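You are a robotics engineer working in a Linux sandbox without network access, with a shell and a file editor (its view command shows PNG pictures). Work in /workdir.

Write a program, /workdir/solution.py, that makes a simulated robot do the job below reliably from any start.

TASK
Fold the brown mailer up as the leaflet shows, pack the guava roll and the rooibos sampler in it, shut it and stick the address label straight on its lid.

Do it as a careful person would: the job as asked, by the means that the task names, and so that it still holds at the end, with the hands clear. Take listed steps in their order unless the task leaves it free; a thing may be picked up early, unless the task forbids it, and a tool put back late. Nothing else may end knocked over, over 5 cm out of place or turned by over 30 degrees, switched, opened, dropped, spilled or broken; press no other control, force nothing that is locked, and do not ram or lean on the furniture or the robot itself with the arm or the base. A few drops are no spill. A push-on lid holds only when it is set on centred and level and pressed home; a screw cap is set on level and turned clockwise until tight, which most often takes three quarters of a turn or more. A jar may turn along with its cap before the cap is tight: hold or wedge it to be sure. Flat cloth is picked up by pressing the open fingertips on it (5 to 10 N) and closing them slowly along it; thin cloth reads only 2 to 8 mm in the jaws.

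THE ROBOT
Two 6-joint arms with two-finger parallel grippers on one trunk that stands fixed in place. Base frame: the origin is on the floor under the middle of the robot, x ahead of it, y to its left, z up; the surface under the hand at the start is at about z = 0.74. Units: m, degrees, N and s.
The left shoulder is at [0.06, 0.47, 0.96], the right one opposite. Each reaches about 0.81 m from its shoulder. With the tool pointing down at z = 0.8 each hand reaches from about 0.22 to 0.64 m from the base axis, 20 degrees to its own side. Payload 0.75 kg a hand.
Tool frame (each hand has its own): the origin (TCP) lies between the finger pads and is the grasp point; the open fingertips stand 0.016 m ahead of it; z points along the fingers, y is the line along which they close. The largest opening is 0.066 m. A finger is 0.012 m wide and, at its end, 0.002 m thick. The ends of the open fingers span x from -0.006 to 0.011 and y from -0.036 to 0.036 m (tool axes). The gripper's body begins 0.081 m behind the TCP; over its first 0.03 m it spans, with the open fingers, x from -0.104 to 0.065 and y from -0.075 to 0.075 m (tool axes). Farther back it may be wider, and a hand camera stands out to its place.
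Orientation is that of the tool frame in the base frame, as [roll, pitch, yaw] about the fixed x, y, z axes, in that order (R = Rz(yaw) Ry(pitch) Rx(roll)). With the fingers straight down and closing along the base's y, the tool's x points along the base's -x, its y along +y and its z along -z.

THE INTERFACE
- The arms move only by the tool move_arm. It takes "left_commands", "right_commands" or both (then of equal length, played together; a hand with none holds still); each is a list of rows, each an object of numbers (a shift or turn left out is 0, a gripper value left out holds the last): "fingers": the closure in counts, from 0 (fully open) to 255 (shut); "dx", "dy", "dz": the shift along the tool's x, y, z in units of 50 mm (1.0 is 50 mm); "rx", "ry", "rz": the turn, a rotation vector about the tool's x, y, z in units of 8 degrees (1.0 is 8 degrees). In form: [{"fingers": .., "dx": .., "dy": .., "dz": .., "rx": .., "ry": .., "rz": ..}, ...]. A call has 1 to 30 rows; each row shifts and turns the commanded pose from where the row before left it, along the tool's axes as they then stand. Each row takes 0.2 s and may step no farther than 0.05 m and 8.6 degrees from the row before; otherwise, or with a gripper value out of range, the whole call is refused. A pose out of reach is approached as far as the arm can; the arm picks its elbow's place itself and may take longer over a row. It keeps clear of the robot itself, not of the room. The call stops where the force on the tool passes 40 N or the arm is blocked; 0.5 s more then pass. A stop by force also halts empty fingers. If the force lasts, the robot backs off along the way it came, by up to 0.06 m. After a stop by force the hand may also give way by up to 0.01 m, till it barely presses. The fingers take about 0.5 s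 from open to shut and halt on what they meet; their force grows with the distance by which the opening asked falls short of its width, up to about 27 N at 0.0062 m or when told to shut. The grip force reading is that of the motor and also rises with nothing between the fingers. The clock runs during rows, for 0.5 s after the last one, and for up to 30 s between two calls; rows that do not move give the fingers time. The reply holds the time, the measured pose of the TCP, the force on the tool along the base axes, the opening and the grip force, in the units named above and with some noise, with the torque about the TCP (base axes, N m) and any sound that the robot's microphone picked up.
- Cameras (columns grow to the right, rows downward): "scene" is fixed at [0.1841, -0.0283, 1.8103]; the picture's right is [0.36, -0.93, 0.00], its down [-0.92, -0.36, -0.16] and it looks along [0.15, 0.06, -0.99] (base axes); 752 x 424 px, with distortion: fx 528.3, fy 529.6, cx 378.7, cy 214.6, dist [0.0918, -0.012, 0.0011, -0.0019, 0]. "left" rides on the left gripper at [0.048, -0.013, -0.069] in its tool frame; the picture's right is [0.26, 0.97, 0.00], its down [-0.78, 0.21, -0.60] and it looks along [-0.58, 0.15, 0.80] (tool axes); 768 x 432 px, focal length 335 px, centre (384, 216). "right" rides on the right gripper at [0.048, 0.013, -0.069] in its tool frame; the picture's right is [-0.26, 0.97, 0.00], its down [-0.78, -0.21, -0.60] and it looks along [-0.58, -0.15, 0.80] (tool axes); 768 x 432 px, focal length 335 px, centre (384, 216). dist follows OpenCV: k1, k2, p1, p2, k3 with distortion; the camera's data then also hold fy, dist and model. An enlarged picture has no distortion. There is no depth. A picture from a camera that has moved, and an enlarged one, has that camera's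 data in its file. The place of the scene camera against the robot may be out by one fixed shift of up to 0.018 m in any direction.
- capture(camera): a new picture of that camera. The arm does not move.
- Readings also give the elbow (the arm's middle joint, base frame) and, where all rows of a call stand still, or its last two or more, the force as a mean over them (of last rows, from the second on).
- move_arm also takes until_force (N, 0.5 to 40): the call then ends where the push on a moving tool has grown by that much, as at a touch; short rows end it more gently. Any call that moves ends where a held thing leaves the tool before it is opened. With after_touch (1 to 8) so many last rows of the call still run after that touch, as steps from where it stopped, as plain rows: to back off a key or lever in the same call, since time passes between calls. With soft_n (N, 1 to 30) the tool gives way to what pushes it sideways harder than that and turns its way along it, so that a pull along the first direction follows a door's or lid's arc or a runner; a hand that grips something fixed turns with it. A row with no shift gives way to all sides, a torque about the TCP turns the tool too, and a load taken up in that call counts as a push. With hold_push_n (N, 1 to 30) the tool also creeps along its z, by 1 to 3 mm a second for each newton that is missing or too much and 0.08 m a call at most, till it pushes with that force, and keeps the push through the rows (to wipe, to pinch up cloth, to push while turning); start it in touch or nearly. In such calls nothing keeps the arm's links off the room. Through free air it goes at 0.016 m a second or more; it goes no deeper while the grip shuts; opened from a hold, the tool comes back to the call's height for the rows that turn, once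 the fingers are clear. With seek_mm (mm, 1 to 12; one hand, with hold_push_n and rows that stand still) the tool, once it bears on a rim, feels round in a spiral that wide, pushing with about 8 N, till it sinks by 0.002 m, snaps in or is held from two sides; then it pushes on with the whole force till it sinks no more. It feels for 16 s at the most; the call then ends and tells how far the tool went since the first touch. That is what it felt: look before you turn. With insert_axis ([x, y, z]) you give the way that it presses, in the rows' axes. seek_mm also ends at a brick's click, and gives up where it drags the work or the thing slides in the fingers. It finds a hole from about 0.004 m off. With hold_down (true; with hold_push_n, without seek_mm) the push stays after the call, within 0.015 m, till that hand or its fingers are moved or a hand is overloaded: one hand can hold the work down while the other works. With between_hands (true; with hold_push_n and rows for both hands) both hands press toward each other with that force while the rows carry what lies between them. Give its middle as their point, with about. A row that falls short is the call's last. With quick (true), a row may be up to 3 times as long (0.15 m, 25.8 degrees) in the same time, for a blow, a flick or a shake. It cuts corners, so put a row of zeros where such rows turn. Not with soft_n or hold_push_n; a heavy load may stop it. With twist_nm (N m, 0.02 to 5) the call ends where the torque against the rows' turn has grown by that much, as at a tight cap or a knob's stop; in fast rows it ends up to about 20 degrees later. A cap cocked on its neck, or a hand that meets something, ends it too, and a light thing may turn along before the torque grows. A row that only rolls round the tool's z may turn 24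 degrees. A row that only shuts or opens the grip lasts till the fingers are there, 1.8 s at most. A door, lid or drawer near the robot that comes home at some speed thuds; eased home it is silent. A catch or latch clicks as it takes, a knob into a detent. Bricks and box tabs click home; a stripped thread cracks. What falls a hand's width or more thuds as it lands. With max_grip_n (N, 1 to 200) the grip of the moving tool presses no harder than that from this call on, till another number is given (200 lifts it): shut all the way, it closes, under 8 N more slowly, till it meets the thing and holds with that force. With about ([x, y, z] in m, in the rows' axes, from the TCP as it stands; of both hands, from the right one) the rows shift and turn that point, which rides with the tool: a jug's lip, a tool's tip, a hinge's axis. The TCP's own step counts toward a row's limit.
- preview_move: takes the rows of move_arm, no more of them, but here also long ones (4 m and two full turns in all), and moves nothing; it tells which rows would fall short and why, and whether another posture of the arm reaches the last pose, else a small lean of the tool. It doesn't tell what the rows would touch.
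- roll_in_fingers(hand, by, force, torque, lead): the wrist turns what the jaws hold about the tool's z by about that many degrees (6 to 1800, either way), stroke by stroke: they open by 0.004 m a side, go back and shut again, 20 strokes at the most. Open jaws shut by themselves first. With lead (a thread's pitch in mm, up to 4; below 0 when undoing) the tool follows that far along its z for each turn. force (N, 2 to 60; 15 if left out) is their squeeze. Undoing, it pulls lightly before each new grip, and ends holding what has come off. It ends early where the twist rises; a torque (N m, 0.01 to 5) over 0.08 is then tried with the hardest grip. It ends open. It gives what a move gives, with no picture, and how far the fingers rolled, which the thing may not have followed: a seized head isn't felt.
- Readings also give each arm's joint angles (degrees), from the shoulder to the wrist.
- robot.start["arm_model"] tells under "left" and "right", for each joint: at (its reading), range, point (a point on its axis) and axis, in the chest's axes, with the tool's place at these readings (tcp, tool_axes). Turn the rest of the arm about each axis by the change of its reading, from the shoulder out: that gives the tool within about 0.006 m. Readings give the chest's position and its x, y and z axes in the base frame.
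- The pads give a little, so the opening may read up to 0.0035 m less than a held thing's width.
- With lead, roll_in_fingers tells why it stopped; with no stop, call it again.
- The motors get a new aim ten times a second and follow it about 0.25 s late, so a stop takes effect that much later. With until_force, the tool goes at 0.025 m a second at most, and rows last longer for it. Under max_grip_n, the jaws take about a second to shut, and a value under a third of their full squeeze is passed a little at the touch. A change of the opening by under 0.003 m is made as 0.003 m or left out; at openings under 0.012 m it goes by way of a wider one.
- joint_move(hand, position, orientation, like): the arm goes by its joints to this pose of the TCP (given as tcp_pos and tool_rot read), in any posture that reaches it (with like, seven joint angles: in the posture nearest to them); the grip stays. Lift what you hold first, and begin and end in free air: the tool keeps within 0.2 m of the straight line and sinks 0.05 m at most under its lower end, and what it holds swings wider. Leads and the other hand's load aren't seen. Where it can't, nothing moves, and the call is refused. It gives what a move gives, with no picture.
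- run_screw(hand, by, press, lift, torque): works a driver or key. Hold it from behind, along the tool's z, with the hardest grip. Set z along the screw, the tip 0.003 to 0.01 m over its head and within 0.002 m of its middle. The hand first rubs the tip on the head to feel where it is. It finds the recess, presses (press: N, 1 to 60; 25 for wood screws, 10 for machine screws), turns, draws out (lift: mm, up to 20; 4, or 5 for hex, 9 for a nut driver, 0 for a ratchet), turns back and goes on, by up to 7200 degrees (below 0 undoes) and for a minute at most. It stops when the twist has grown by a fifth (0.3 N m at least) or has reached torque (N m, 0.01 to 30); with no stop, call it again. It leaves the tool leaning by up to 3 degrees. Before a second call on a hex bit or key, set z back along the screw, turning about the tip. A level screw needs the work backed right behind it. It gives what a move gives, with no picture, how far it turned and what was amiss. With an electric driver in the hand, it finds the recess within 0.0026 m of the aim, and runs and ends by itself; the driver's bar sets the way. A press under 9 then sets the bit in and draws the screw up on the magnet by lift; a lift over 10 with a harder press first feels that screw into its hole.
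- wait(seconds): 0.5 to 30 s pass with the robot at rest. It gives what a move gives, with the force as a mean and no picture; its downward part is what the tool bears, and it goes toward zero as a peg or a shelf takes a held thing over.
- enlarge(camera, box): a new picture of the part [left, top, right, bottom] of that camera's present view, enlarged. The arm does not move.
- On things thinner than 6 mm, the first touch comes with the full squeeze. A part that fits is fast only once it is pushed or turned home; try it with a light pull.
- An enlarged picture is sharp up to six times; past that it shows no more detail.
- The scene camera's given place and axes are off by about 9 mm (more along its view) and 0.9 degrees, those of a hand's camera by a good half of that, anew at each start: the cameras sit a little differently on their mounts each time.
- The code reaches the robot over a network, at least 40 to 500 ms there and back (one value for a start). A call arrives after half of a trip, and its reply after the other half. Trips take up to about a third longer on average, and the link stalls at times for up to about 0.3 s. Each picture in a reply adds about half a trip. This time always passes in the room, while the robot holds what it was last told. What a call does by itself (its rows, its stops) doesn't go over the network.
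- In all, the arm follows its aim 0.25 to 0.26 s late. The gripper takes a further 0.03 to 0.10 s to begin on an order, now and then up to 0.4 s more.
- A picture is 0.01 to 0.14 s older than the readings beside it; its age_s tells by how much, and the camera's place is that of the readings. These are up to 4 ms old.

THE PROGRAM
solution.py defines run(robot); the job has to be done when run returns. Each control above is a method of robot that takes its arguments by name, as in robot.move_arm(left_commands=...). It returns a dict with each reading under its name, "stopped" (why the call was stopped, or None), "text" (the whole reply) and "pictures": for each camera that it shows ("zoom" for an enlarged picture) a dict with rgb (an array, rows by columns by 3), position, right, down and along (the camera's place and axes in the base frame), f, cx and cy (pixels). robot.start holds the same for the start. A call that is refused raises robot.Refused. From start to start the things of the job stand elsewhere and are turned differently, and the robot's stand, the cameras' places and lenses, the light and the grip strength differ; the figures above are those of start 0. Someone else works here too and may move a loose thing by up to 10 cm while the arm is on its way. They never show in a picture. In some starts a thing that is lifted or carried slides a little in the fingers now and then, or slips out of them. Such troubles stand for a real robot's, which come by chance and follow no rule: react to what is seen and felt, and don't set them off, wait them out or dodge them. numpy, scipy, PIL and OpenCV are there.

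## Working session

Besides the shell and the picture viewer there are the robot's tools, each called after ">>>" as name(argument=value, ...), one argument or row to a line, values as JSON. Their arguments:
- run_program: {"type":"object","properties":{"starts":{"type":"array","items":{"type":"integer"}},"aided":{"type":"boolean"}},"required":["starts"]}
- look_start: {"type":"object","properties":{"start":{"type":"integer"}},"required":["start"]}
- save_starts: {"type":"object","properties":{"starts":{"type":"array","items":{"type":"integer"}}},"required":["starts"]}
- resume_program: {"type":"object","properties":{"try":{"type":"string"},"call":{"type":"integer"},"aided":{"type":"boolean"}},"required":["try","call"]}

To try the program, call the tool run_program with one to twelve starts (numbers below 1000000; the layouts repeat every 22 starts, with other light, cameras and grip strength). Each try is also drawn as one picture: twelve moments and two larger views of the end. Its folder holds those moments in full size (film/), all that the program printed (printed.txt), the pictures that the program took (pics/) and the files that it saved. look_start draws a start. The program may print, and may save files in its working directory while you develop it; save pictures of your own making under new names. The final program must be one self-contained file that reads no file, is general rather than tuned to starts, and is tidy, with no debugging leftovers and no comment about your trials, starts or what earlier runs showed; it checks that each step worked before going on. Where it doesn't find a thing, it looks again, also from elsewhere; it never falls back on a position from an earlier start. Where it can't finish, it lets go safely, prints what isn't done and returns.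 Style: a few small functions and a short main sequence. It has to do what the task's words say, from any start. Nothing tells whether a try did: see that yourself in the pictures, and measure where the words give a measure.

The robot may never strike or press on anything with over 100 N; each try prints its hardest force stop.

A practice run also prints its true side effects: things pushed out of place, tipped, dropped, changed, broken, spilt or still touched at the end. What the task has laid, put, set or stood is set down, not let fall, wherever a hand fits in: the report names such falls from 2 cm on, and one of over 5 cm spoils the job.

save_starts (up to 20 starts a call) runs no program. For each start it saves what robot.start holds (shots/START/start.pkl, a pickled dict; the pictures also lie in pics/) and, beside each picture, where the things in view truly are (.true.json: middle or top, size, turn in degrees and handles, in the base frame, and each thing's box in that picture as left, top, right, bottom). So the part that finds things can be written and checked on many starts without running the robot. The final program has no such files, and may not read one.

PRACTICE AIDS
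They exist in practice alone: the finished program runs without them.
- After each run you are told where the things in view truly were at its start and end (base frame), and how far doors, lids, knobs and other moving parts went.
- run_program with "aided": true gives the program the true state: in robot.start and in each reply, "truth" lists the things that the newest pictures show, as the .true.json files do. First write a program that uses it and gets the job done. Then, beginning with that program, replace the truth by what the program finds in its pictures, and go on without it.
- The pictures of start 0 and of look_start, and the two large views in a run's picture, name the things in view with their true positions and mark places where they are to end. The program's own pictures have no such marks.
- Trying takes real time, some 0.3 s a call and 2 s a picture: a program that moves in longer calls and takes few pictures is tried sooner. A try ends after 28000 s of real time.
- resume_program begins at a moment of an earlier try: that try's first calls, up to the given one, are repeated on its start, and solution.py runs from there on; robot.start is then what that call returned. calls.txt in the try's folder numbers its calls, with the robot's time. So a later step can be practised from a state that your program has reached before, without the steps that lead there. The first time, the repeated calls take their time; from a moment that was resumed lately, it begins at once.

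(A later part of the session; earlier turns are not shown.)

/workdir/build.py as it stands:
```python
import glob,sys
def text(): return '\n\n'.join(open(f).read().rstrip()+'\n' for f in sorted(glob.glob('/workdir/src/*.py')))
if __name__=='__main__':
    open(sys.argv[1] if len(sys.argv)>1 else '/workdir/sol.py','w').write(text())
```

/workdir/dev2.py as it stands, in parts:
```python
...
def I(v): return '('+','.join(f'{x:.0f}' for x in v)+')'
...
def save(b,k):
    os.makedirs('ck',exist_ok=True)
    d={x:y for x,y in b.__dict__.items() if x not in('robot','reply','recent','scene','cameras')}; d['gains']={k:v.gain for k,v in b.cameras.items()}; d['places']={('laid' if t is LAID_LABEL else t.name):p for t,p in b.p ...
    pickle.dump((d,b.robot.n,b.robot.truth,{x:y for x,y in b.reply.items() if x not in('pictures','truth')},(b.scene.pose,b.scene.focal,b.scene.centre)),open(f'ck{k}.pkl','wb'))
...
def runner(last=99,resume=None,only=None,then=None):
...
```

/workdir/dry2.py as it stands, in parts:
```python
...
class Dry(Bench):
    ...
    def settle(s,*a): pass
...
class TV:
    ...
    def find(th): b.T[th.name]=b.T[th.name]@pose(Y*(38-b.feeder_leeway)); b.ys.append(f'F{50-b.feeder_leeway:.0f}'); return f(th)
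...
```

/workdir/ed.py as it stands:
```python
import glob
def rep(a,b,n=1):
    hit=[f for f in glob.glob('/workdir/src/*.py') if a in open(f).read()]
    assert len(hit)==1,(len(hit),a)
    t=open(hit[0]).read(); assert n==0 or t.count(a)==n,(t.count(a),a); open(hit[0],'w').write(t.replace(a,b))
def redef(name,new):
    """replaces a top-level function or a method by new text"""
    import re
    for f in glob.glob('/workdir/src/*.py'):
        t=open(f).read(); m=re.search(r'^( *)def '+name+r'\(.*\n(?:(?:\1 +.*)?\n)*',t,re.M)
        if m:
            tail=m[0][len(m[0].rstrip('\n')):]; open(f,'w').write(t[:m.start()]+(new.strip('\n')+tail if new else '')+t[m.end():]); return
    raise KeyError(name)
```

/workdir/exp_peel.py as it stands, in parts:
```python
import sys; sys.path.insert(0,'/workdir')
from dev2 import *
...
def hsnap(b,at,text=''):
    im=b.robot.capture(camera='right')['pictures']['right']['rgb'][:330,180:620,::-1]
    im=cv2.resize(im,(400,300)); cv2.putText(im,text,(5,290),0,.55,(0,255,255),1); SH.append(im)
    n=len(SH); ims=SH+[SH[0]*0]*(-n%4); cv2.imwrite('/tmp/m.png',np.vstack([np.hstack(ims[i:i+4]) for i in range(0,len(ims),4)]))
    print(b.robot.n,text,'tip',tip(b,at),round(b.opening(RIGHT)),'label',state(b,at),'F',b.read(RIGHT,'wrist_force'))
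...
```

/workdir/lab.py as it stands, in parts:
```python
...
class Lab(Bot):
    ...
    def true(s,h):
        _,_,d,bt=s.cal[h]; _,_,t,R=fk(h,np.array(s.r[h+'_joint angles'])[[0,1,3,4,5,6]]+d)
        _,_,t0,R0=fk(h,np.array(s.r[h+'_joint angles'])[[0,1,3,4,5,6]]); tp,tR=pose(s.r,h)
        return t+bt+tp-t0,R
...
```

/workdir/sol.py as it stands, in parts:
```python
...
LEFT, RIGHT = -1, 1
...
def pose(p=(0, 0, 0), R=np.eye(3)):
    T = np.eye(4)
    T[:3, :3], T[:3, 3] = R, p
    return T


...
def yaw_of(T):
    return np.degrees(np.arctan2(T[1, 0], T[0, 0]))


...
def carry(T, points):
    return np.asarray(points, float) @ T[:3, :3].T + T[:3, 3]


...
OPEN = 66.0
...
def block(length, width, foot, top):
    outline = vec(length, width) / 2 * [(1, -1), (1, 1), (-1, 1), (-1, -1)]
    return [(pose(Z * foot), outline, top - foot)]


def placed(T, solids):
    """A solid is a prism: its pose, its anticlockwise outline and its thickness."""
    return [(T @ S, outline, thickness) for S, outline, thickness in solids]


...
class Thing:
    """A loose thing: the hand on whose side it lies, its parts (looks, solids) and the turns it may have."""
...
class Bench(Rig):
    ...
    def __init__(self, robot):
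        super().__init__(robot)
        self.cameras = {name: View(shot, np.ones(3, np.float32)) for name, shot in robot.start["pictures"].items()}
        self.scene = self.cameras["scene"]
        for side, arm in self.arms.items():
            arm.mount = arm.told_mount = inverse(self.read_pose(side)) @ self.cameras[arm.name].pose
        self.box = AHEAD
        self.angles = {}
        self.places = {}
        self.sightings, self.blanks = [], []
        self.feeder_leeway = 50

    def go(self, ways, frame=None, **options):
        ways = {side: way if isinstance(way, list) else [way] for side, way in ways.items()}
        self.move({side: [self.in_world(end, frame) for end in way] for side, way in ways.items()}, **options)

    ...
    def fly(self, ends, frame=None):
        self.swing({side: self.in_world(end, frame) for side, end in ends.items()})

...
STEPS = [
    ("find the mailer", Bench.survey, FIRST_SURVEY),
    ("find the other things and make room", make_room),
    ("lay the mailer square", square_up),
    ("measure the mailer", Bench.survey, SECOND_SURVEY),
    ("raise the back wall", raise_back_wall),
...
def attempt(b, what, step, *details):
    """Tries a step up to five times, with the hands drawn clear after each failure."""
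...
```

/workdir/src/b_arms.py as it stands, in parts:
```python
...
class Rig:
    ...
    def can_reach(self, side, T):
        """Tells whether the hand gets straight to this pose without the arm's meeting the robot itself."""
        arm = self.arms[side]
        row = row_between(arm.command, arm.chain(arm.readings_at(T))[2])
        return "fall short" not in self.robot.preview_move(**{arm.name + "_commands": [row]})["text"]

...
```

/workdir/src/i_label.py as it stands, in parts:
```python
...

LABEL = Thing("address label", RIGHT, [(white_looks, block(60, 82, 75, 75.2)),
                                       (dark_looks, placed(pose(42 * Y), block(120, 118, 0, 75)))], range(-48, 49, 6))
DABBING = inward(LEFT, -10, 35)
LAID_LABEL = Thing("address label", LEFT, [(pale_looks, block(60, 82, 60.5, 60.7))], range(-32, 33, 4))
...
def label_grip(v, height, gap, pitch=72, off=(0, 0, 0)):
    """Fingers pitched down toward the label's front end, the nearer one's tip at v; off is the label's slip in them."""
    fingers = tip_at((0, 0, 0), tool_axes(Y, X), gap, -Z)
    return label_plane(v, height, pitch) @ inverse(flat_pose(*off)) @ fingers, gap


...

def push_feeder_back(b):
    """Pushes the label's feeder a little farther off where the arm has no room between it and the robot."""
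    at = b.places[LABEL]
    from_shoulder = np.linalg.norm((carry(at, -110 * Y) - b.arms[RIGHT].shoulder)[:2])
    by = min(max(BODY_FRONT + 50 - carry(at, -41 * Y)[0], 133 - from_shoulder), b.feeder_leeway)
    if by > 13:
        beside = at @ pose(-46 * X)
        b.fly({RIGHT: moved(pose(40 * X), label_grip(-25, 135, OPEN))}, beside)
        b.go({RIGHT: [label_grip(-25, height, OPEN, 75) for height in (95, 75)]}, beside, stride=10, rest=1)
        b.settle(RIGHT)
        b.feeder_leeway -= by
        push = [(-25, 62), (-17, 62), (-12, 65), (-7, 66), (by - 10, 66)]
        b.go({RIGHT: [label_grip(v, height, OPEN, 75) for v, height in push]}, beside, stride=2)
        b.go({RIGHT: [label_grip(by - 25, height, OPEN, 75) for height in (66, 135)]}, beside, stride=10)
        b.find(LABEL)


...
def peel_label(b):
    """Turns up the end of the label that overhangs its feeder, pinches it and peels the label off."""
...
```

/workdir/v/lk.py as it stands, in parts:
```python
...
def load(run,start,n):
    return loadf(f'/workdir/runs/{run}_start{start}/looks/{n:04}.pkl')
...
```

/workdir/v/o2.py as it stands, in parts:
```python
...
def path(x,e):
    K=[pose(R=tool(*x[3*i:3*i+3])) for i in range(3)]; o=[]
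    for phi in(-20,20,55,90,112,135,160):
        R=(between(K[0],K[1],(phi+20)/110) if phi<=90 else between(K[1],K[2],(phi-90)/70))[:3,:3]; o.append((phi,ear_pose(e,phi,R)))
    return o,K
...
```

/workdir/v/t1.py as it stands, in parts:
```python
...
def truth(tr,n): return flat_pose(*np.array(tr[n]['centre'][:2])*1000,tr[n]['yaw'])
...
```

>>> resume_program(
  try="112_start375",
  call=123,
  aided=true,
)

```text
start 375: the program ran to its end; ended at 300 s after 23 calls; force stops 0; side effects: none; picture: runs/115_start375/film.png
truly, at the start (base frame, m): brown mailer middle [0.311, -0.003, 0.741], turned -95.0 degrees; guava roll middle [0.492, 0.204, 0.748], turned -67.0 degrees; brown mailer inside top [0.315, -0.003, 0.743], turned -95.0 degrees; rooibos sampler middle [0.326, 0.305, 0.749], turned -117.0 degrees; address label middle [0.241, -0.46, 0.815], turned -96.0 degrees; brown mailer left inner wall middle [0.326, 0.184, 0.741], turned to 0.0 degrees (shut 90.0, open 0.0); brown mailer left wall top middle [0.323, 0.152, 0.741], turned to 0.0 degrees (shut 90.0, open 0.0); brown mailer left back ear middle [0.404, 0.105, 0.741], turned to 0.0 degrees (shut 90.0, open 0.0); brown mailer left outer wall middle [0.321, 0.119, 0.741], turned to -0.0 degrees (shut 90.0, open 0.0); brown mailer left lid wing middle [0.49, 0.086, 0.741], turned to 0.0 degrees (shut 90.0, open 0.0); brown mailer right outer wall middle [0.301, -0.126, 0.741], turned to -0.0 degrees (shut 90.0, open 0.0); brown mailer right wall top middle [0.298, -0.159, 0.741], turned to 0.0 degrees (shut 90.0, open 0.0); brown mailer right back ear middle [0.386, -0.124, 0.741], turned to 0.0 degrees (shut 90.0, open 0.0); brown mailer right inner wall middle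 [0.296, -0.191, 0.741], turned to 0.0 degrees (shut 90.0, open 0.0); brown mailer left front ear middle [0.235, 0.118, 0.741], turned to -0.0 degrees (shut 90.0, open 0.0); brown mailer right front ear middle [0.217, -0.111, 0.741], turned to -0.0 degrees (shut 90.0, open 0.0)
truly, at the end (base frame, m): brown mailer middle [0.318, 0.002, 0.742], turned -90.0 degrees; guava roll middle [0.59, 0.202, 0.748], turned -62.0 degrees; brown mailer inside top [0.322, 0.002, 0.743], turned -90.0 degrees; rooibos sampler middle [0.326, 0.305, 0.749], turned -117.0 degrees; address label middle [0.293, -0.463, 0.816], turned -105.0 degrees; label feeder middle [0.314, -0.468, 0.777], turned -106.0 degrees; blue plug middle [0.325, 0.46, 0.746], turned 168.0 degrees; white plug middle [0.388, 0.418, 0.746], turned 168.0 degrees; brown mailer right inner wall middle [0.317, -0.186, 0.742], turned to -0.0 degrees (shut 90.0, open 0.0); red plug middle [0.392, 0.612, 0.746], turned 168.0 degrees; brown mailer right wall top middle [0.317, -0.154, 0.742], turned to -0.0 degrees (shut 90.0, open 0.0); brown mailer right outer wall middle [0.317, -0.121, 0.742], turned to 0.0 degrees (shut 90.0, open 0.0); brown mailer right front ear middle [0.232, -0.113, 0.742], turned to 0.0 degrees (shut 90.0, open 0.0); mailer leaflet middle [0.658, -0.386, 0.873], turned -105.0 degrees; brown mailer right back ear middle [0.402, -0.114, 0.742], turned to 0.0 degrees (shut 90.0, open 0.0); brown mailer left inner wall middle [0.319, 0.19, 0.742], turned to -0.0 degrees (shut 90.0, open 0.0)
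truly, parts that move: brown mailer left inner wall turns from 90 (shut) to 0 (open) degrees: 0 at the start, 0 to 0 on the way, -0 at the end; brown mailer left wall top turns from 90 (shut) to 0 (open) degrees: 0 at the start, 0 to 0 on the way, 0 at the end; brown mailer left back ear turns from 90 (shut) to 0 (open) degrees: 0 at the start, 0 to 0 on the way, 0 at the end; brown mailer left outer wall turns from 90 (shut) to 0 (open) degrees: -0 at the start, -0 to -0 on the way, -0 at the end; brown mailer left lid wing turns from 90 (shut) to 0 (open) degrees: 0 at the start, 0 to 0 on the way, 0 at the end; brown mailer right outer wall turns from 90 (shut) to 0 (open) degrees: -0 at the start, -0 to -0 on the way, 0 at the end; brown mailer right wall top turns from 90 (shut) to 0 (open) degrees: 0 at the start, 0 to 0 on the way, -0 at the end; brown mailer right back ear turns from 90 (shut) to 0 (open) degrees: 0 at the start, 0 to 0 on the way, 0 at the end
chosen (78, np.float64(66.67782840602788))
131 low tip [ -0.8 -47.9  68.8] 66 label (2,2,75,-0,0,76) F [1.9 0.8 5.1]
133 (-40,69,66) tip [ -0.4 -38.8  69. ] 66 label (2,2,76,-0,5,78) F [-9.   0.   0.7]
135 (-33,75,66) tip [  0.  -32.9  74.7] 66 label (2,5,83,-0,34,91) F [-2.7 -0.3 -7.9]
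137 (-29,80,66) tip [ -0.6 -28.8  79.5] 66 label (1,7,85,-0,48,96) F [ -0.2   0.2 -11. ]
139 (-22,83,66) tip [ -0.6 -21.5  82.4] 66 label (1,11,87,-0,63,100) F [-8.7 -0.8 -0.9]
141 (-23,82,13) tip [ -0.5 -21.4  82.1] 13 label (1,23,76,-0,1,76) F [10.3  1.7 -3.2]
143 shut tip [ -0.7 -15.4  83.3] 0 label (1,23,76,-0,1,76) F [ 4.5 -1.5 -4.9]
146 up tip [ -0.2   4.5 158.4] 0 label (1,23,76,-0,1,76) F [ 0.3 -1.2 -7.2]
```

View /tmp/m.png

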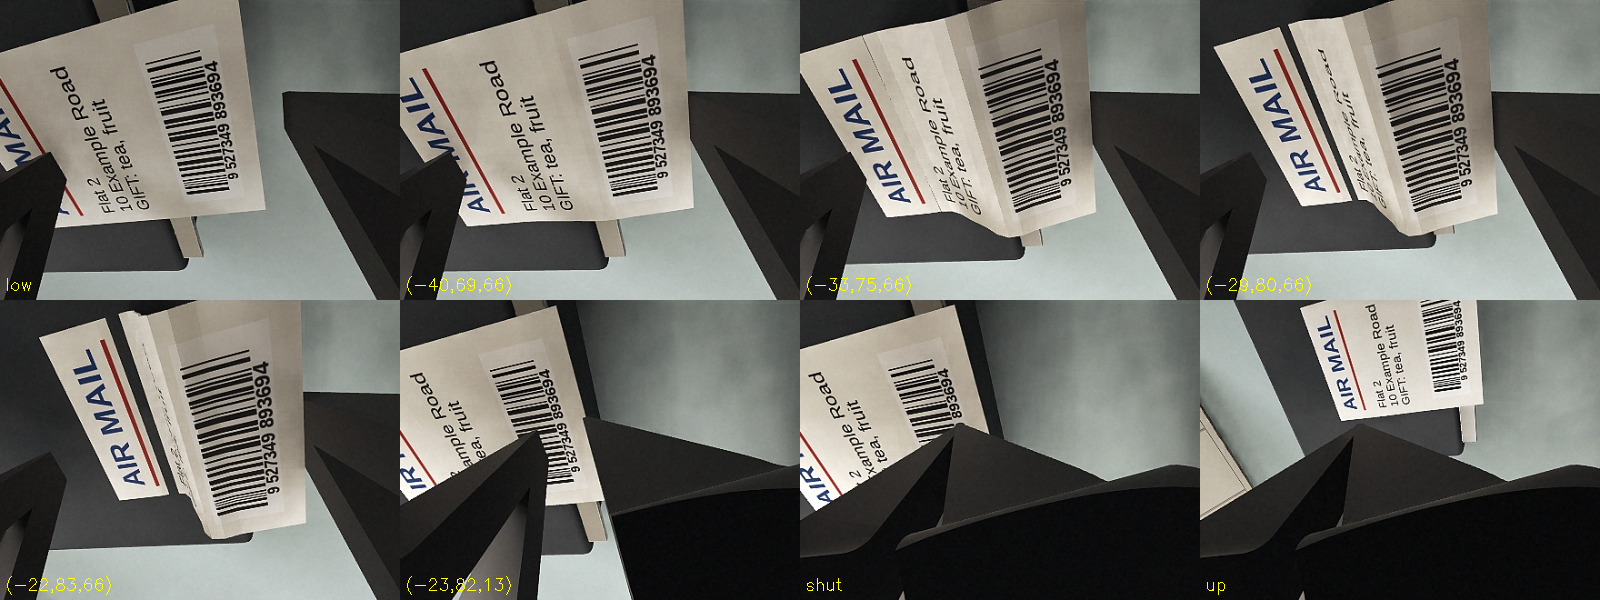

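```bash
cd /workdir && cp old/src_110/i_label.py src/i_label.py && grep -n BODY_FRONT src/*.py | cut -c1-150; python - <<'E'
from ed import *
redef('push_feeder_back','''def lacking_room(b, at):
    """How much farther off the label has to lie for the arm to fit between it and the robot."""
    b.fly({RIGHT: label_grip(-25, 135, OPEN)}, at)
    return next((by for by in range(0, 48, 4) if b.can_reach(RIGHT, at @ label_grip(by - 54, 60, OPEN)[0])), 48)


def push_feeder_back(b):
    """Pushes the label's feeder a little farther off where the arm has no room between it and the robot."""
    for _ in range(2):
        at = b.places[LABEL]
        by = min(lacking_room(b, at), b.feeder_leeway)
        if by < 3:
            return
        beside = at @ pose(-46 * X)
        b.go({RIGHT: [label_grip(-25, height, OPEN, 75) for height in (95, 75)]}, beside, stride=10, rest=1)
        b.settle(RIGHT)
        b.feeder_leeway -= by
        push = [(-25, 62), (-17, 62), (-12, 65), (-7, 66), (by + 2, 66)]
        b.go({RIGHT: [label_grip(v, height, OPEN, 75) for v, height in push]}, beside, stride=2)
        b.go({RIGHT: [label_grip(by - 15, height, OPEN, 75) for height in (66, 135)]}, beside, stride=10)
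        b.feeder_leeway += by - np.linalg.norm(carry(b.find(LABEL), FEEDER_MIDDLE) - carry(at, FEEDER_MIDDLE))
''')
rep('''LABEL = Thing("address label", RIGHT, [(white_looks, block(60, 82, 75, 75.2)),
                                       (dark_looks, placed(pose(42 * Y), block(120, 118, 0, 75)))], range(-48, 49, 6))
''','''FEEDER_MIDDLE = 42 * Y
FEEDER = placed(pose(FEEDER_MIDDLE), block(120, 118, 0, 75))
LABEL = Thing("address label", RIGHT, [(white_looks, block(60, 82, 75, 75.2)), (dark_looks, FEEDER)], range(-48, 49, 6))
''')
rep("self.feeder_leeway = 50","self.feeder_leeway = 42")
E
grep -n "preview\|class \|def " dry2.py | head -30
python - <<'E'
import json,glob
for s in range(22):
    for f in sorted(glob.glob(f'/workdir/shots/{s}/pics/*scene.true.json')):
        d=json.load(open(f)); d=d if isinstance(d,list) else d.get('things',d)
        for t in d:
            if t['name']=='address label': print(s,t.get('centre',t.get('middle')),t.get('yaw',t.get('turn')),end=' | ')
E
cat > solution.py <<'E'
import sys; sys.path.insert(0,'/workdir')
from exp_peel import *
_lr=sol.lacking_room
def lr(b,at):
    r=_lr(b,at); print(b.robot.n,'at',I([*at[:2,3],yaw_of(at)]),'lacking',r,'leeway',round(b.feeder_leeway),b.robot.truth['label feeder']['centre']); return r
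sol.lacking_room=lr
def only(b):
    for st in sol.STEPS[:4]: attempt(b,*st)
    b.find(LABEL); save(b,'A'); print('A',b.robot.n)
    sol.peel_label(b); hsnap(b,b.places[LABEL],'up')
run=runner(only=only)
E
```

```text
src/b_arms.py:4:BODY_FRONT = 190  # x of the edge of the plate that the arms stand on
src/h_packing.py:36:    if at[0, 3] < BODY_FRONT + 75:
src/h_packing.py:38:        shove_pack(b, thing, way / way[0] * (BODY_FRONT + 92 - at[0, 3]))
src/i_label.py:32:    by = min(max(BODY_FRONT + 50 - carry(at, -41 * Y)[0], 133 - from_shoulder), b.feeder_leeway)
9:def site():
12:def note(at,what,val,L):
14:class Fake:
15:    class Refused(Exception): pass
16:    def __init__(s,L): s.start=pickle.load(open(f'/workdir/shots/{L}/start.pkl','rb'))
17:    def move_arm(s,**k): return s.start
19:def sdist(P,T,h):
21:class Dry(Bench):
22:    def __init__(s,L):
24:    def where(s,k): return s.arms[k].goal if s.arms[k].goal is not None else Rig.where(s,k)
25:    def opening(s,k): return s.arms[k].gap
26:    def expect_grip(s,*a): pass
27:    def settle(s,*a): pass
28:    def read(s,k,w): return np.array([0,0,30.]) if w=='wrist_force' else Bench.read(s,k,w)
29:    def hand_view(s,k): pass
30:    def scene_view(s,*a): pass
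31:    def calibrate(s,*a): pass
32:    def look(s,states=()):
35:    def clear_place(s,*a): T=Bench.clear_place(s,*a); s.ys.append(int(T[1,3])); s.want=T; return T
36:    def spot_blank(s): return None,s.box if s.box is getattr(s,'want',0) else s.T['brown mailer']
37:    def spot(s,thing,*a,**k): s.places[thing]=s.box if thing is LAID_LABEL else s.T[thing.name]; return True
38:    def swing(s,ends):
44:    def feasible(s,at,k,T):
53:    def move(s,ways,**kw):
86:def sh(b,th,way):
88:class TV:
89:    def __init__(s,b): s.b=b
90:    def project(s,g): return g
91:    def sample(s,l,g,o):
98:def bp(b,th):
0 [0.528, -0.259, 0.815] -108.0 | 1 [0.241, -0.46, 0.815] -96.0 | 2 [0.305, -0.417, 0.815] -74.0 | 3 [0.339, -0.384, 0.815] -103.0 | 4 [0.467, -0.257, 0.815] -99.0 | 5 [0.296, -0.539, 0.815] -101.0 | 6 [0.262, -0.351, 0.815] -118.0 | 7 [0.3, -0.358, 0.815] -107.0 | 8 [0.316, -0.405, 0.815] -103.0 | 9 [0.274, -0.39, 0.815] -89.0 | 10 [0.394, -0.295, 0.815] -101.0 | 11 [0.325, -0.38, 0.815] -110.0 | 12 [0.295, -0.448, 0.815] -99.0 | 13 [0.249, -0.408, 0.815] -100.0 | 14 [0.418, -0.438, 0.815] -86.0 | 15 [0.334, -0.467, 0.815] -70.0 | 16 [0.507, -0.332, 0.815] -92.0 | 17 [0.299, -0.433, 0.815] -87.0 | 18 [0.358, -0.407, 0.815] -74.0 | 19 [0.407, -0.339, 0.815] -78.0 | 20 [0.356, -0.339, 0.815] -92.0 | 21 [0.282, -0.319, 0.815] -119.0 | 
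```

>>> run_program(
  starts=[375,365],
  aided=true,
)

```text
start 375: the program ran to its end; ended at 313 s after 153 calls; force stops 0; side effects: parcel label is still touched; picture: runs/116_start375/film.png
truly, at the start (base frame, m): brown mailer middle [0.311, -0.003, 0.741], turned -95.0 degrees; guava roll middle [0.492, 0.204, 0.748], turned -67.0 degrees; brown mailer inside top [0.315, -0.003, 0.743], turned -95.0 degrees; rooibos sampler middle [0.326, 0.305, 0.749], turned -117.0 degrees; address label middle [0.241, -0.46, 0.815], turned -96.0 degrees; brown mailer left inner wall middle [0.326, 0.184, 0.741], turned to 0.0 degrees (shut 90.0, open 0.0); brown mailer left wall top middle [0.323, 0.152, 0.741], turned to 0.0 degrees (shut 90.0, open 0.0); brown mailer left back ear middle [0.404, 0.105, 0.741], turned to 0.0 degrees (shut 90.0, open 0.0); brown mailer left outer wall middle [0.321, 0.119, 0.741], turned to -0.0 degrees (shut 90.0, open 0.0); brown mailer left lid wing middle [0.49, 0.086, 0.741], turned to 0.0 degrees (shut 90.0, open 0.0); brown mailer right outer wall middle [0.301, -0.126, 0.741], turned to -0.0 degrees (shut 90.0, open 0.0); brown mailer right wall top middle [0.298, -0.159, 0.741], turned to 0.0 degrees (shut 90.0, open 0.0); brown mailer right back ear middle [0.386, -0.124, 0.741], turned to 0.0 degrees (shut 90.0, open 0.0); brown mailer right inner wall middle [0.296, -0.191, 0.741], turned to 0.0 degrees (shut 90.0, open 0.0); brown mailer left front ear middle [0.235, 0.118, 0.741], turned to -0.0 degrees (shut 90.0, open 0.0); brown mailer right front ear middle [0.217, -0.111, 0.741], turned to -0.0 degrees (shut 90.0, open 0.0)
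truly, at the end (base frame, m): brown mailer middle [0.318, -0.031, 0.742], turned -91.0 degrees; guava roll middle [0.545, 0.242, 0.748], turned -67.0 degrees; brown mailer inside top [0.322, -0.031, 0.743], turned -91.0 degrees; rooibos sampler middle [0.326, 0.305, 0.749], turned -117.0 degrees; address label middle [0.285, -0.455, 0.888], turned -106.0 degrees; label feeder middle [0.313, -0.463, 0.777], turned -108.0 degrees; blue plug middle [0.325, 0.46, 0.746], turned 168.0 degrees; brown mailer right inner wall middle [0.314, -0.219, 0.742], turned to 0.0 degrees (shut 90.0, open 0.0); white plug middle [0.388, 0.418, 0.746], turned 168.0 degrees; brown mailer right wall top middle [0.314, -0.186, 0.742], turned to 0.0 degrees (shut 90.0, open 0.0); red plug middle [0.392, 0.612, 0.746], turned 168.0 degrees; brown mailer right outer wall middle [0.315, -0.154, 0.742], turned to 0.0 degrees (shut 90.0, open 0.0); brown mailer right front ear middle [0.231, -0.143, 0.742], turned to 0.0 degrees (shut 90.0, open 0.0); brown mailer right back ear middle [0.4, -0.147, 0.741], turned to -0.0 degrees (shut 90.0, open 0.0); mailer leaflet middle [0.658, -0.386, 0.873], turned -105.0 degrees; brown mailer right lid wing middle [0.487, -0.138, 0.742], turned to 0.0 degrees (shut 90.0, open 0.0)
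truly, parts that move: brown mailer left inner wall turns from 90 (shut) to 0 (open) degrees: 0 at the start, 0 to 0 on the way, -0 at the end; brown mailer left wall top turns from 90 (shut) to 0 (open) degrees: 0 at the start, 0 to 0 on the way, -0 at the end; brown mailer left back ear turns from 90 (shut) to 0 (open) degrees: 0 at the start, 0 to 0 on the way, 0 at the end; brown mailer left outer wall turns from 90 (shut) to 0 (open) degrees: -0 at the start, -0 to -0 on the way, 0 at the end; brown mailer left lid wing turns from 90 (shut) to 0 (open) degrees: 0 at the start, 0 to 0 on the way, 0 at the end; brown mailer right outer wall turns from 90 (shut) to 0 (open) degrees: -0 at the start, -0 to -0 on the way, 0 at the end; brown mailer right wall top turns from 90 (shut) to 0 (open) degrees: 0 at the start, 0 to 0 on the way, 0 at the end; brown mailer right back ear turns from 90 (shut) to 0 (open) degrees: 0 at the start, 0 to 0 on the way, -0 at the end
A 109
122 at (240,-458,-97) lacking 48 leeway 42 [0.283, -0.464, 0.777]
134 at (271,-455,-105) lacking 12 leeway 12 [0.311, -0.466, 0.777]
153 up tip [  0.4   4.  168.8] 0 label (2,11,148,-0,74,188) F [ 1.6  0.6 -8.4]

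start 365: the program ran to its end; ended at 290 s after 138 calls; force stops 0; side effects: parcel label is still touched; picture: runs/116_start365/film.png
truly, at the start (base frame, m): brown mailer middle [0.292, 0.007, 0.741], turned -102.0 degrees; guava roll middle [0.456, 0.234, 0.748], turned -87.0 degrees; brown mailer inside top [0.295, 0.006, 0.743], turned -102.0 degrees; rooibos sampler middle [0.33, 0.359, 0.749], turned -82.0 degrees; address label middle [0.249, -0.408, 0.815], turned -100.0 degrees; brown mailer left wall top middle [0.323, 0.159, 0.741], turned to 0.0 degrees (shut 90.0, open 0.0); brown mailer left outer wall middle [0.316, 0.127, 0.741], turned to -0.0 degrees (shut 90.0, open 0.0); brown mailer left inner wall middle [0.33, 0.191, 0.741], turned to 0.0 degrees (shut 90.0, open 0.0); brown mailer left back ear middle [0.398, 0.102, 0.741], turned to 0.0 degrees (shut 90.0, open 0.0); brown mailer left front ear middle [0.232, 0.136, 0.741], turned to -0.0 degrees (shut 90.0, open 0.0); brown mailer right outer wall middle [0.267, -0.114, 0.741], turned to -0.0 degrees (shut 90.0, open 0.0); brown mailer right wall top middle [0.26, -0.146, 0.741], turned to 0.0 degrees (shut 90.0, open 0.0); brown mailer right back ear middle [0.351, -0.123, 0.741], turned to 0.0 degrees (shut 90.0, open 0.0); brown mailer right inner wall middle [0.253, -0.177, 0.741], turned to 0.0 degrees (shut 90.0, open 0.0); brown mailer front wall middle [0.208, 0.024, 0.741], turned to 0.0 degrees (shut 90.0, open 0.0); brown mailer back wall middle [0.376, -0.011, 0.741], turned to -0.0 degrees (shut 90.0, open 0.0)
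truly, at the end (base frame, m): brown mailer middle [0.316, 0.005, 0.742], turned -93.0 degrees; guava roll middle [0.453, 0.285, 0.748], turned -87.0 degrees; brown mailer inside top [0.32, 0.005, 0.743], turned -93.0 degrees; rooibos sampler middle [0.33, 0.359, 0.749], turned -82.0 degrees; address label middle [0.283, -0.413, 0.881], turned -106.0 degrees; label feeder middle [0.313, -0.42, 0.777], turned -107.0 degrees; blue plug middle [0.275, 0.487, 0.746], turned 175.0 degrees; brown mailer right inner wall middle [0.305, -0.182, 0.742], turned to -0.0 degrees (shut 90.0, open 0.0); white plug middle [0.342, 0.452, 0.746], turned 175.0 degrees; brown mailer right wall top middle [0.307, -0.15, 0.742], turned to 0.0 degrees (shut 90.0, open 0.0); red plug middle [0.324, 0.645, 0.746], turned 175.0 degrees; brown mailer right outer wall middle [0.309, -0.117, 0.742], turned to 0.0 degrees (shut 90.0, open 0.0); brown mailer right front ear middle [0.225, -0.105, 0.742], turned to 0.0 degrees (shut 90.0, open 0.0); brown mailer right back ear middle [0.394, -0.114, 0.742], turned to -0.0 degrees (shut 90.0, open 0.0); brown mailer right lid wing middle [0.481, -0.108, 0.742], turned to 0.0 degrees (shut 90.0, open 0.0); brown mailer left inner wall middle [0.326, 0.193, 0.742], turned to -0.0 degrees (shut 90.0, open 0.0)
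truly, parts that move: brown mailer left wall top turns from 90 (shut) to 0 (open) degrees: 0 at the start, 0 to 0.1 on the way, 0.1 at the end; brown mailer left outer wall turns from 90 (shut) to 0 (open) degrees: -0 at the start, -0 to -0 on the way, -0 at the end; brown mailer left inner wall turns from 90 (shut) to 0 (open) degrees: 0 at the start, 0 to 0 on the way, -0 at the end; brown mailer left back ear turns from 90 (shut) to 0 (open) degrees: 0 at the start, 0 to 0 on the way, 0 at the end; brown mailer left front ear turns from 90 (shut) to 0 (open) degrees: -0 at the start, -0 to -0 on the way, 0 at the end; brown mailer right outer wall turns from 90 (shut) to 0 (open) degrees: -0 at the start, -0 to -0 on the way, 0 at the end; brown mailer right wall top turns from 90 (shut) to 0 (open) degrees: 0 at the start, 0 to 0 on the way, 0 at the end; brown mailer right back ear turns from 90 (shut) to 0 (open) degrees: 0 at the start, 0 to 0 on the way, -0 at the end
A 108
116 at (252,-408,-99) lacking 24 leeway 42 [0.291, -0.415, 0.777]
125 at (276,-408,-105) lacking 0 leeway 18 [0.314, -0.42, 0.777]
138 up tip [  1.3   3.9 159.1] 0 label (2,9,141,-1,74,180) F [ 0.5  1.6 -9.9]
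```

```bash
cd /workdir && python build.py solution.py; awk '$1>=109' runs/116_start375/trace.txt | cut -c1-130;  awk '$1>=108' runs/116_start365/trace.txt | cut -c1-130; ls runs/116_start375/pics | grep png | tail -9 | tr '\n' ' '; cat v/pm.py; python v/pm.py runs/116_start375 /tmp/n.png 3 $(ls runs/116_start375/pics | grep png | tail -8 | head -7| sed 's/.png//')
```

```text
109 find:948 SPOT addre True (240,-458,-97) true (241,-460,75,-96,0)
110 lacking_r:1675 R(429,-64,146)e(-3,-3,0)F(-4,8,2)g66.0 B(2,-1,2,1) 
123 push_feed:1687 R(384,-58,82)e(-2,-2,-1)F(-2,-0,7)g66.0 B(2,-1,2,1) 
125 push_feed:1691 R(388,6,71)e(-4,-7,-3)F(-6,-18,-2)g66.0 B(2,-1,2,1) 
126 push_feed:1692 R(388,-5,144)e(-2,-1,0)F(-0,-1,-8)g66.0 B(2,-1,2,1) 
127 find:947 R(373,-69,268)e(-0,0,-2)F(0,0,-7)g66.0 B(2,-1,2,1) 
129 find:948 SPOT addre True (271,-455,-105) true (271,-455,75,-105,0)
130 lacking_r:1675 R(428,-31,145)e(-1,-1,0)F(-2,0,6)g66.0 B(2,-1,2,1) 
135 push_feed:1687 R(384,-18,84)e(-0,1,0)F(-0,2,6)g66.0 B(2,-1,2,1) 
136 push_feed:1691 R(391,10,70)e(-3,-9,-5)F(-6,-21,5)g66.0 B(2,-1,2,1) 
137 push_feed:1692 R(389,1,143)e(-0,-1,-0)F(1,0,-8)g66.0 B(2,-1,2,1) 
138 find:947 R(373,-71,268)e(-0,-2,-2)F(-1,-1,-7)g66.0 B(2,-1,2,1) 
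140 find:948 SPOT addre True (275,-451,-106) true (275,-452,75,-106,0)
141 peel_labe:1699 R(458,-57,145)e(0,-1,-1)F(-3,8,2)g66.0 B(2,-1,2,1) 
142 expect_un:940 SPOT addre True (275,-450,-106) true (275,-452,75,-106,0)
143 peel_labe:1702 R(418,-50,83)e(-1,-0,-2)F(-3,1,7)g66.0 B(2,-1,2,1) 
144 peel_labe:1704 R(419,-50,79)e(0,-1,9)F(-0,1,7)g66.0 B(2,-1,2,1) 
145 guide:790 R(420,-41,80)e(-1,1,10)F(1,-8,1)g66.0 B(2,-1,2,1) 
146 guide:790 R(423,-34,94)e(1,0,9)F(-1,-0,-10)g66.0 B(2,-1,2,1) 
147 guide:790 R(423,-31,99)e(0,-0,9)F(0,-0,-10)g66.0 B(2,-1,2,1) 
148 guide:790 R(426,-26,101)e(1,-2,8)F(2,-9,-1)g66.0 B(2,-1,2,1) 
149 guide:790 R(418,-48,94)e(-0,1,10)F(-2,8,-1)g13.2 B(2,-1,2,1) 
150 peel_labe:1707 R(418,-48,94)e(-1,1,10)F(-2,8,-0)g0.2 B(2,-1,2,1) 
151 guide:790 R(420,-48,122)e(1,-0,8)F(0,1,-10)g0.2 B(2,-1,2,1) 
152 guide:790 R(424,-29,169)e(0,-1,9)F(-1,2,-8)g0.2 B(2,-1,2,1) 
108 find:948 SPOT addre True (252,-408,-99) true (249,-408,75,-100,0)
109 lacking_r:1675 R(416,-38,146)e(-2,-1,0)F(-4,8,1)g65.8 B(1,3,2,-0) 
117 push_feed:1687 R(369,-33,83)e(-3,-2,-0)F(-2,2,6)g65.8 B(1,3,2,-0) 
119 push_feed:1691 R(375,13,70)e(-2,-7,-4)F(-4,-18,-2)g65.9 B(1,3,2,-0) 
120 push_feed:1692 R(377,2,142)e(1,-1,-2)F(1,0,-9)g65.8 B(1,3,2,-0) 
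121 find:947 R(411,-55,268)e(2,-0,-2)F(-1,-0,-8)g65.8 B(1,3,2,-0) 
123 find:948 SPOT addre True (276,-408,-105) true (274,-409,75,-106,0)
124 lacking_r:1675 R(418,-13,144)e(1,-1,-1)F(0,1,7)g65.8 B(1,3,2,-0) 
126 peel_labe:1699 R(452,-40,144)e(-0,-1,-2)F(-5,9,-0)g65.8 B(1,3,2,-0) 
127 expect_un:940 SPOT addre True (275,-409,-105) true (274,-409,75,-106,0)
128 peel_labe:1702 R(413,-37,84)e(0,-1,-1)F(-0,2,8)g65.8 B(1,3,2,-0) 
129 peel_labe:1704 R(412,-35,70)e(-1,0,0)F(-3,1,7)g65.8 B(1,3,2,-0) 
130 guide:790 R(415,-29,69)e(1,-1,-1)F(3,-9,2)g65.8 B(1,3,2,-0) 
131 guide:790 R(417,-21,85)e(1,-0,-0)F(2,-1,-11)g65.8 B(1,3,2,-0) 
132 guide:790 R(417,-17,90)e(0,-0,-0)F(0,-1,-10)g65.8 B(1,3,2,-0) 
133 guide:790 R(419,-11,93)e(1,-1,-0)F(3,-10,-1)g65.8 B(1,3,2,-0) 
134 guide:790 R(413,-35,84)e(-0,1,0)F(-5,9,-3)g12.7 B(1,3,2,-0) 
135 peel_labe:1707 R(413,-35,84)e(0,1,0)F(-3,8,-1)g0.1 B(1,3,2,-0) 
136 guide:790 R(415,-34,114)e(2,0,-0)F(-0,-1,-10)g0.1 B(1,3,2,-0) 
137 guide:790 R(418,-16,159)e(1,-1,-1)F(-2,0,-10)g0.1 B(1,3,2,-0) 
129_zoom.png 132_zoom.png 133_right.png 153_zoom.png 154_right.png 165_zoom.png 166_right.png 169_right.png 181_right.png import sys
from PIL import Image
d=f'/workdir/runs/{sys.argv[1]}/pics/'; out=sys.argv[2]; cols=int(sys.argv[3]); fs=sys.argv[4:]
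w=1536//cols; h=w*9//16
im=Image.new('RGB',(1536,h*((len(fs)+cols-1)//cols)))
for i,f in enumerate(fs):
    p=Image.open(d+f+'.png').convert('RGB'); p.thumbnail((w,h)); im.paste(p,(w*(i%cols),h*(i//cols)))
im.save(out)Traceback (most recent call last):
  File "/workdir/v/pm.py", line 7, in <module>
    p=Image.open(d+f+'.png').convert('RGB'); p.thumbnail((w,h)); im.paste(p,(w*(i%cols),h*(i//cols)))
      ~~~~~~~~~~^^^^^^^^^^^^
    fp = builtins.open(filename, "rb")
FileNotFoundError: [Errno 2] No such file or directory: '/workdir/runs/runs/116_start375/pics/132_zoom.png'
```

```bash
cd /workdir && python - <<'E'
from ed import *
rep("(by + 2, 66)]","(by + 8, 66)]")
rep("label_grip(by - 15, height","label_grip(by - 12, height")
E
cat > solution.py <<'E'
import sys; sys.path.insert(0,'/workdir')
from exp_peel import *
_lr=sol.lacking_room
def lr(b,at):
    r=_lr(b,at); print(b.robot.n,'at',I([*at[:2,3],yaw_of(at)]),'lacking',r,'leeway',round(b.feeder_leeway),b.robot.truth['label feeder']['centre']); return r
sol.lacking_room=lr
def only(b):
    for st in sol.STEPS[:4]: attempt(b,*st)
    b.find(LABEL); save(b,'A'); print('A',b.robot.n)
    sol.peel_label(b); hsnap(b,b.places[LABEL],'up'); print(b.feeder_leeway)
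run=runner(only=only)
E
cp solution.py exp_push.py
```

```text
(no output)
```

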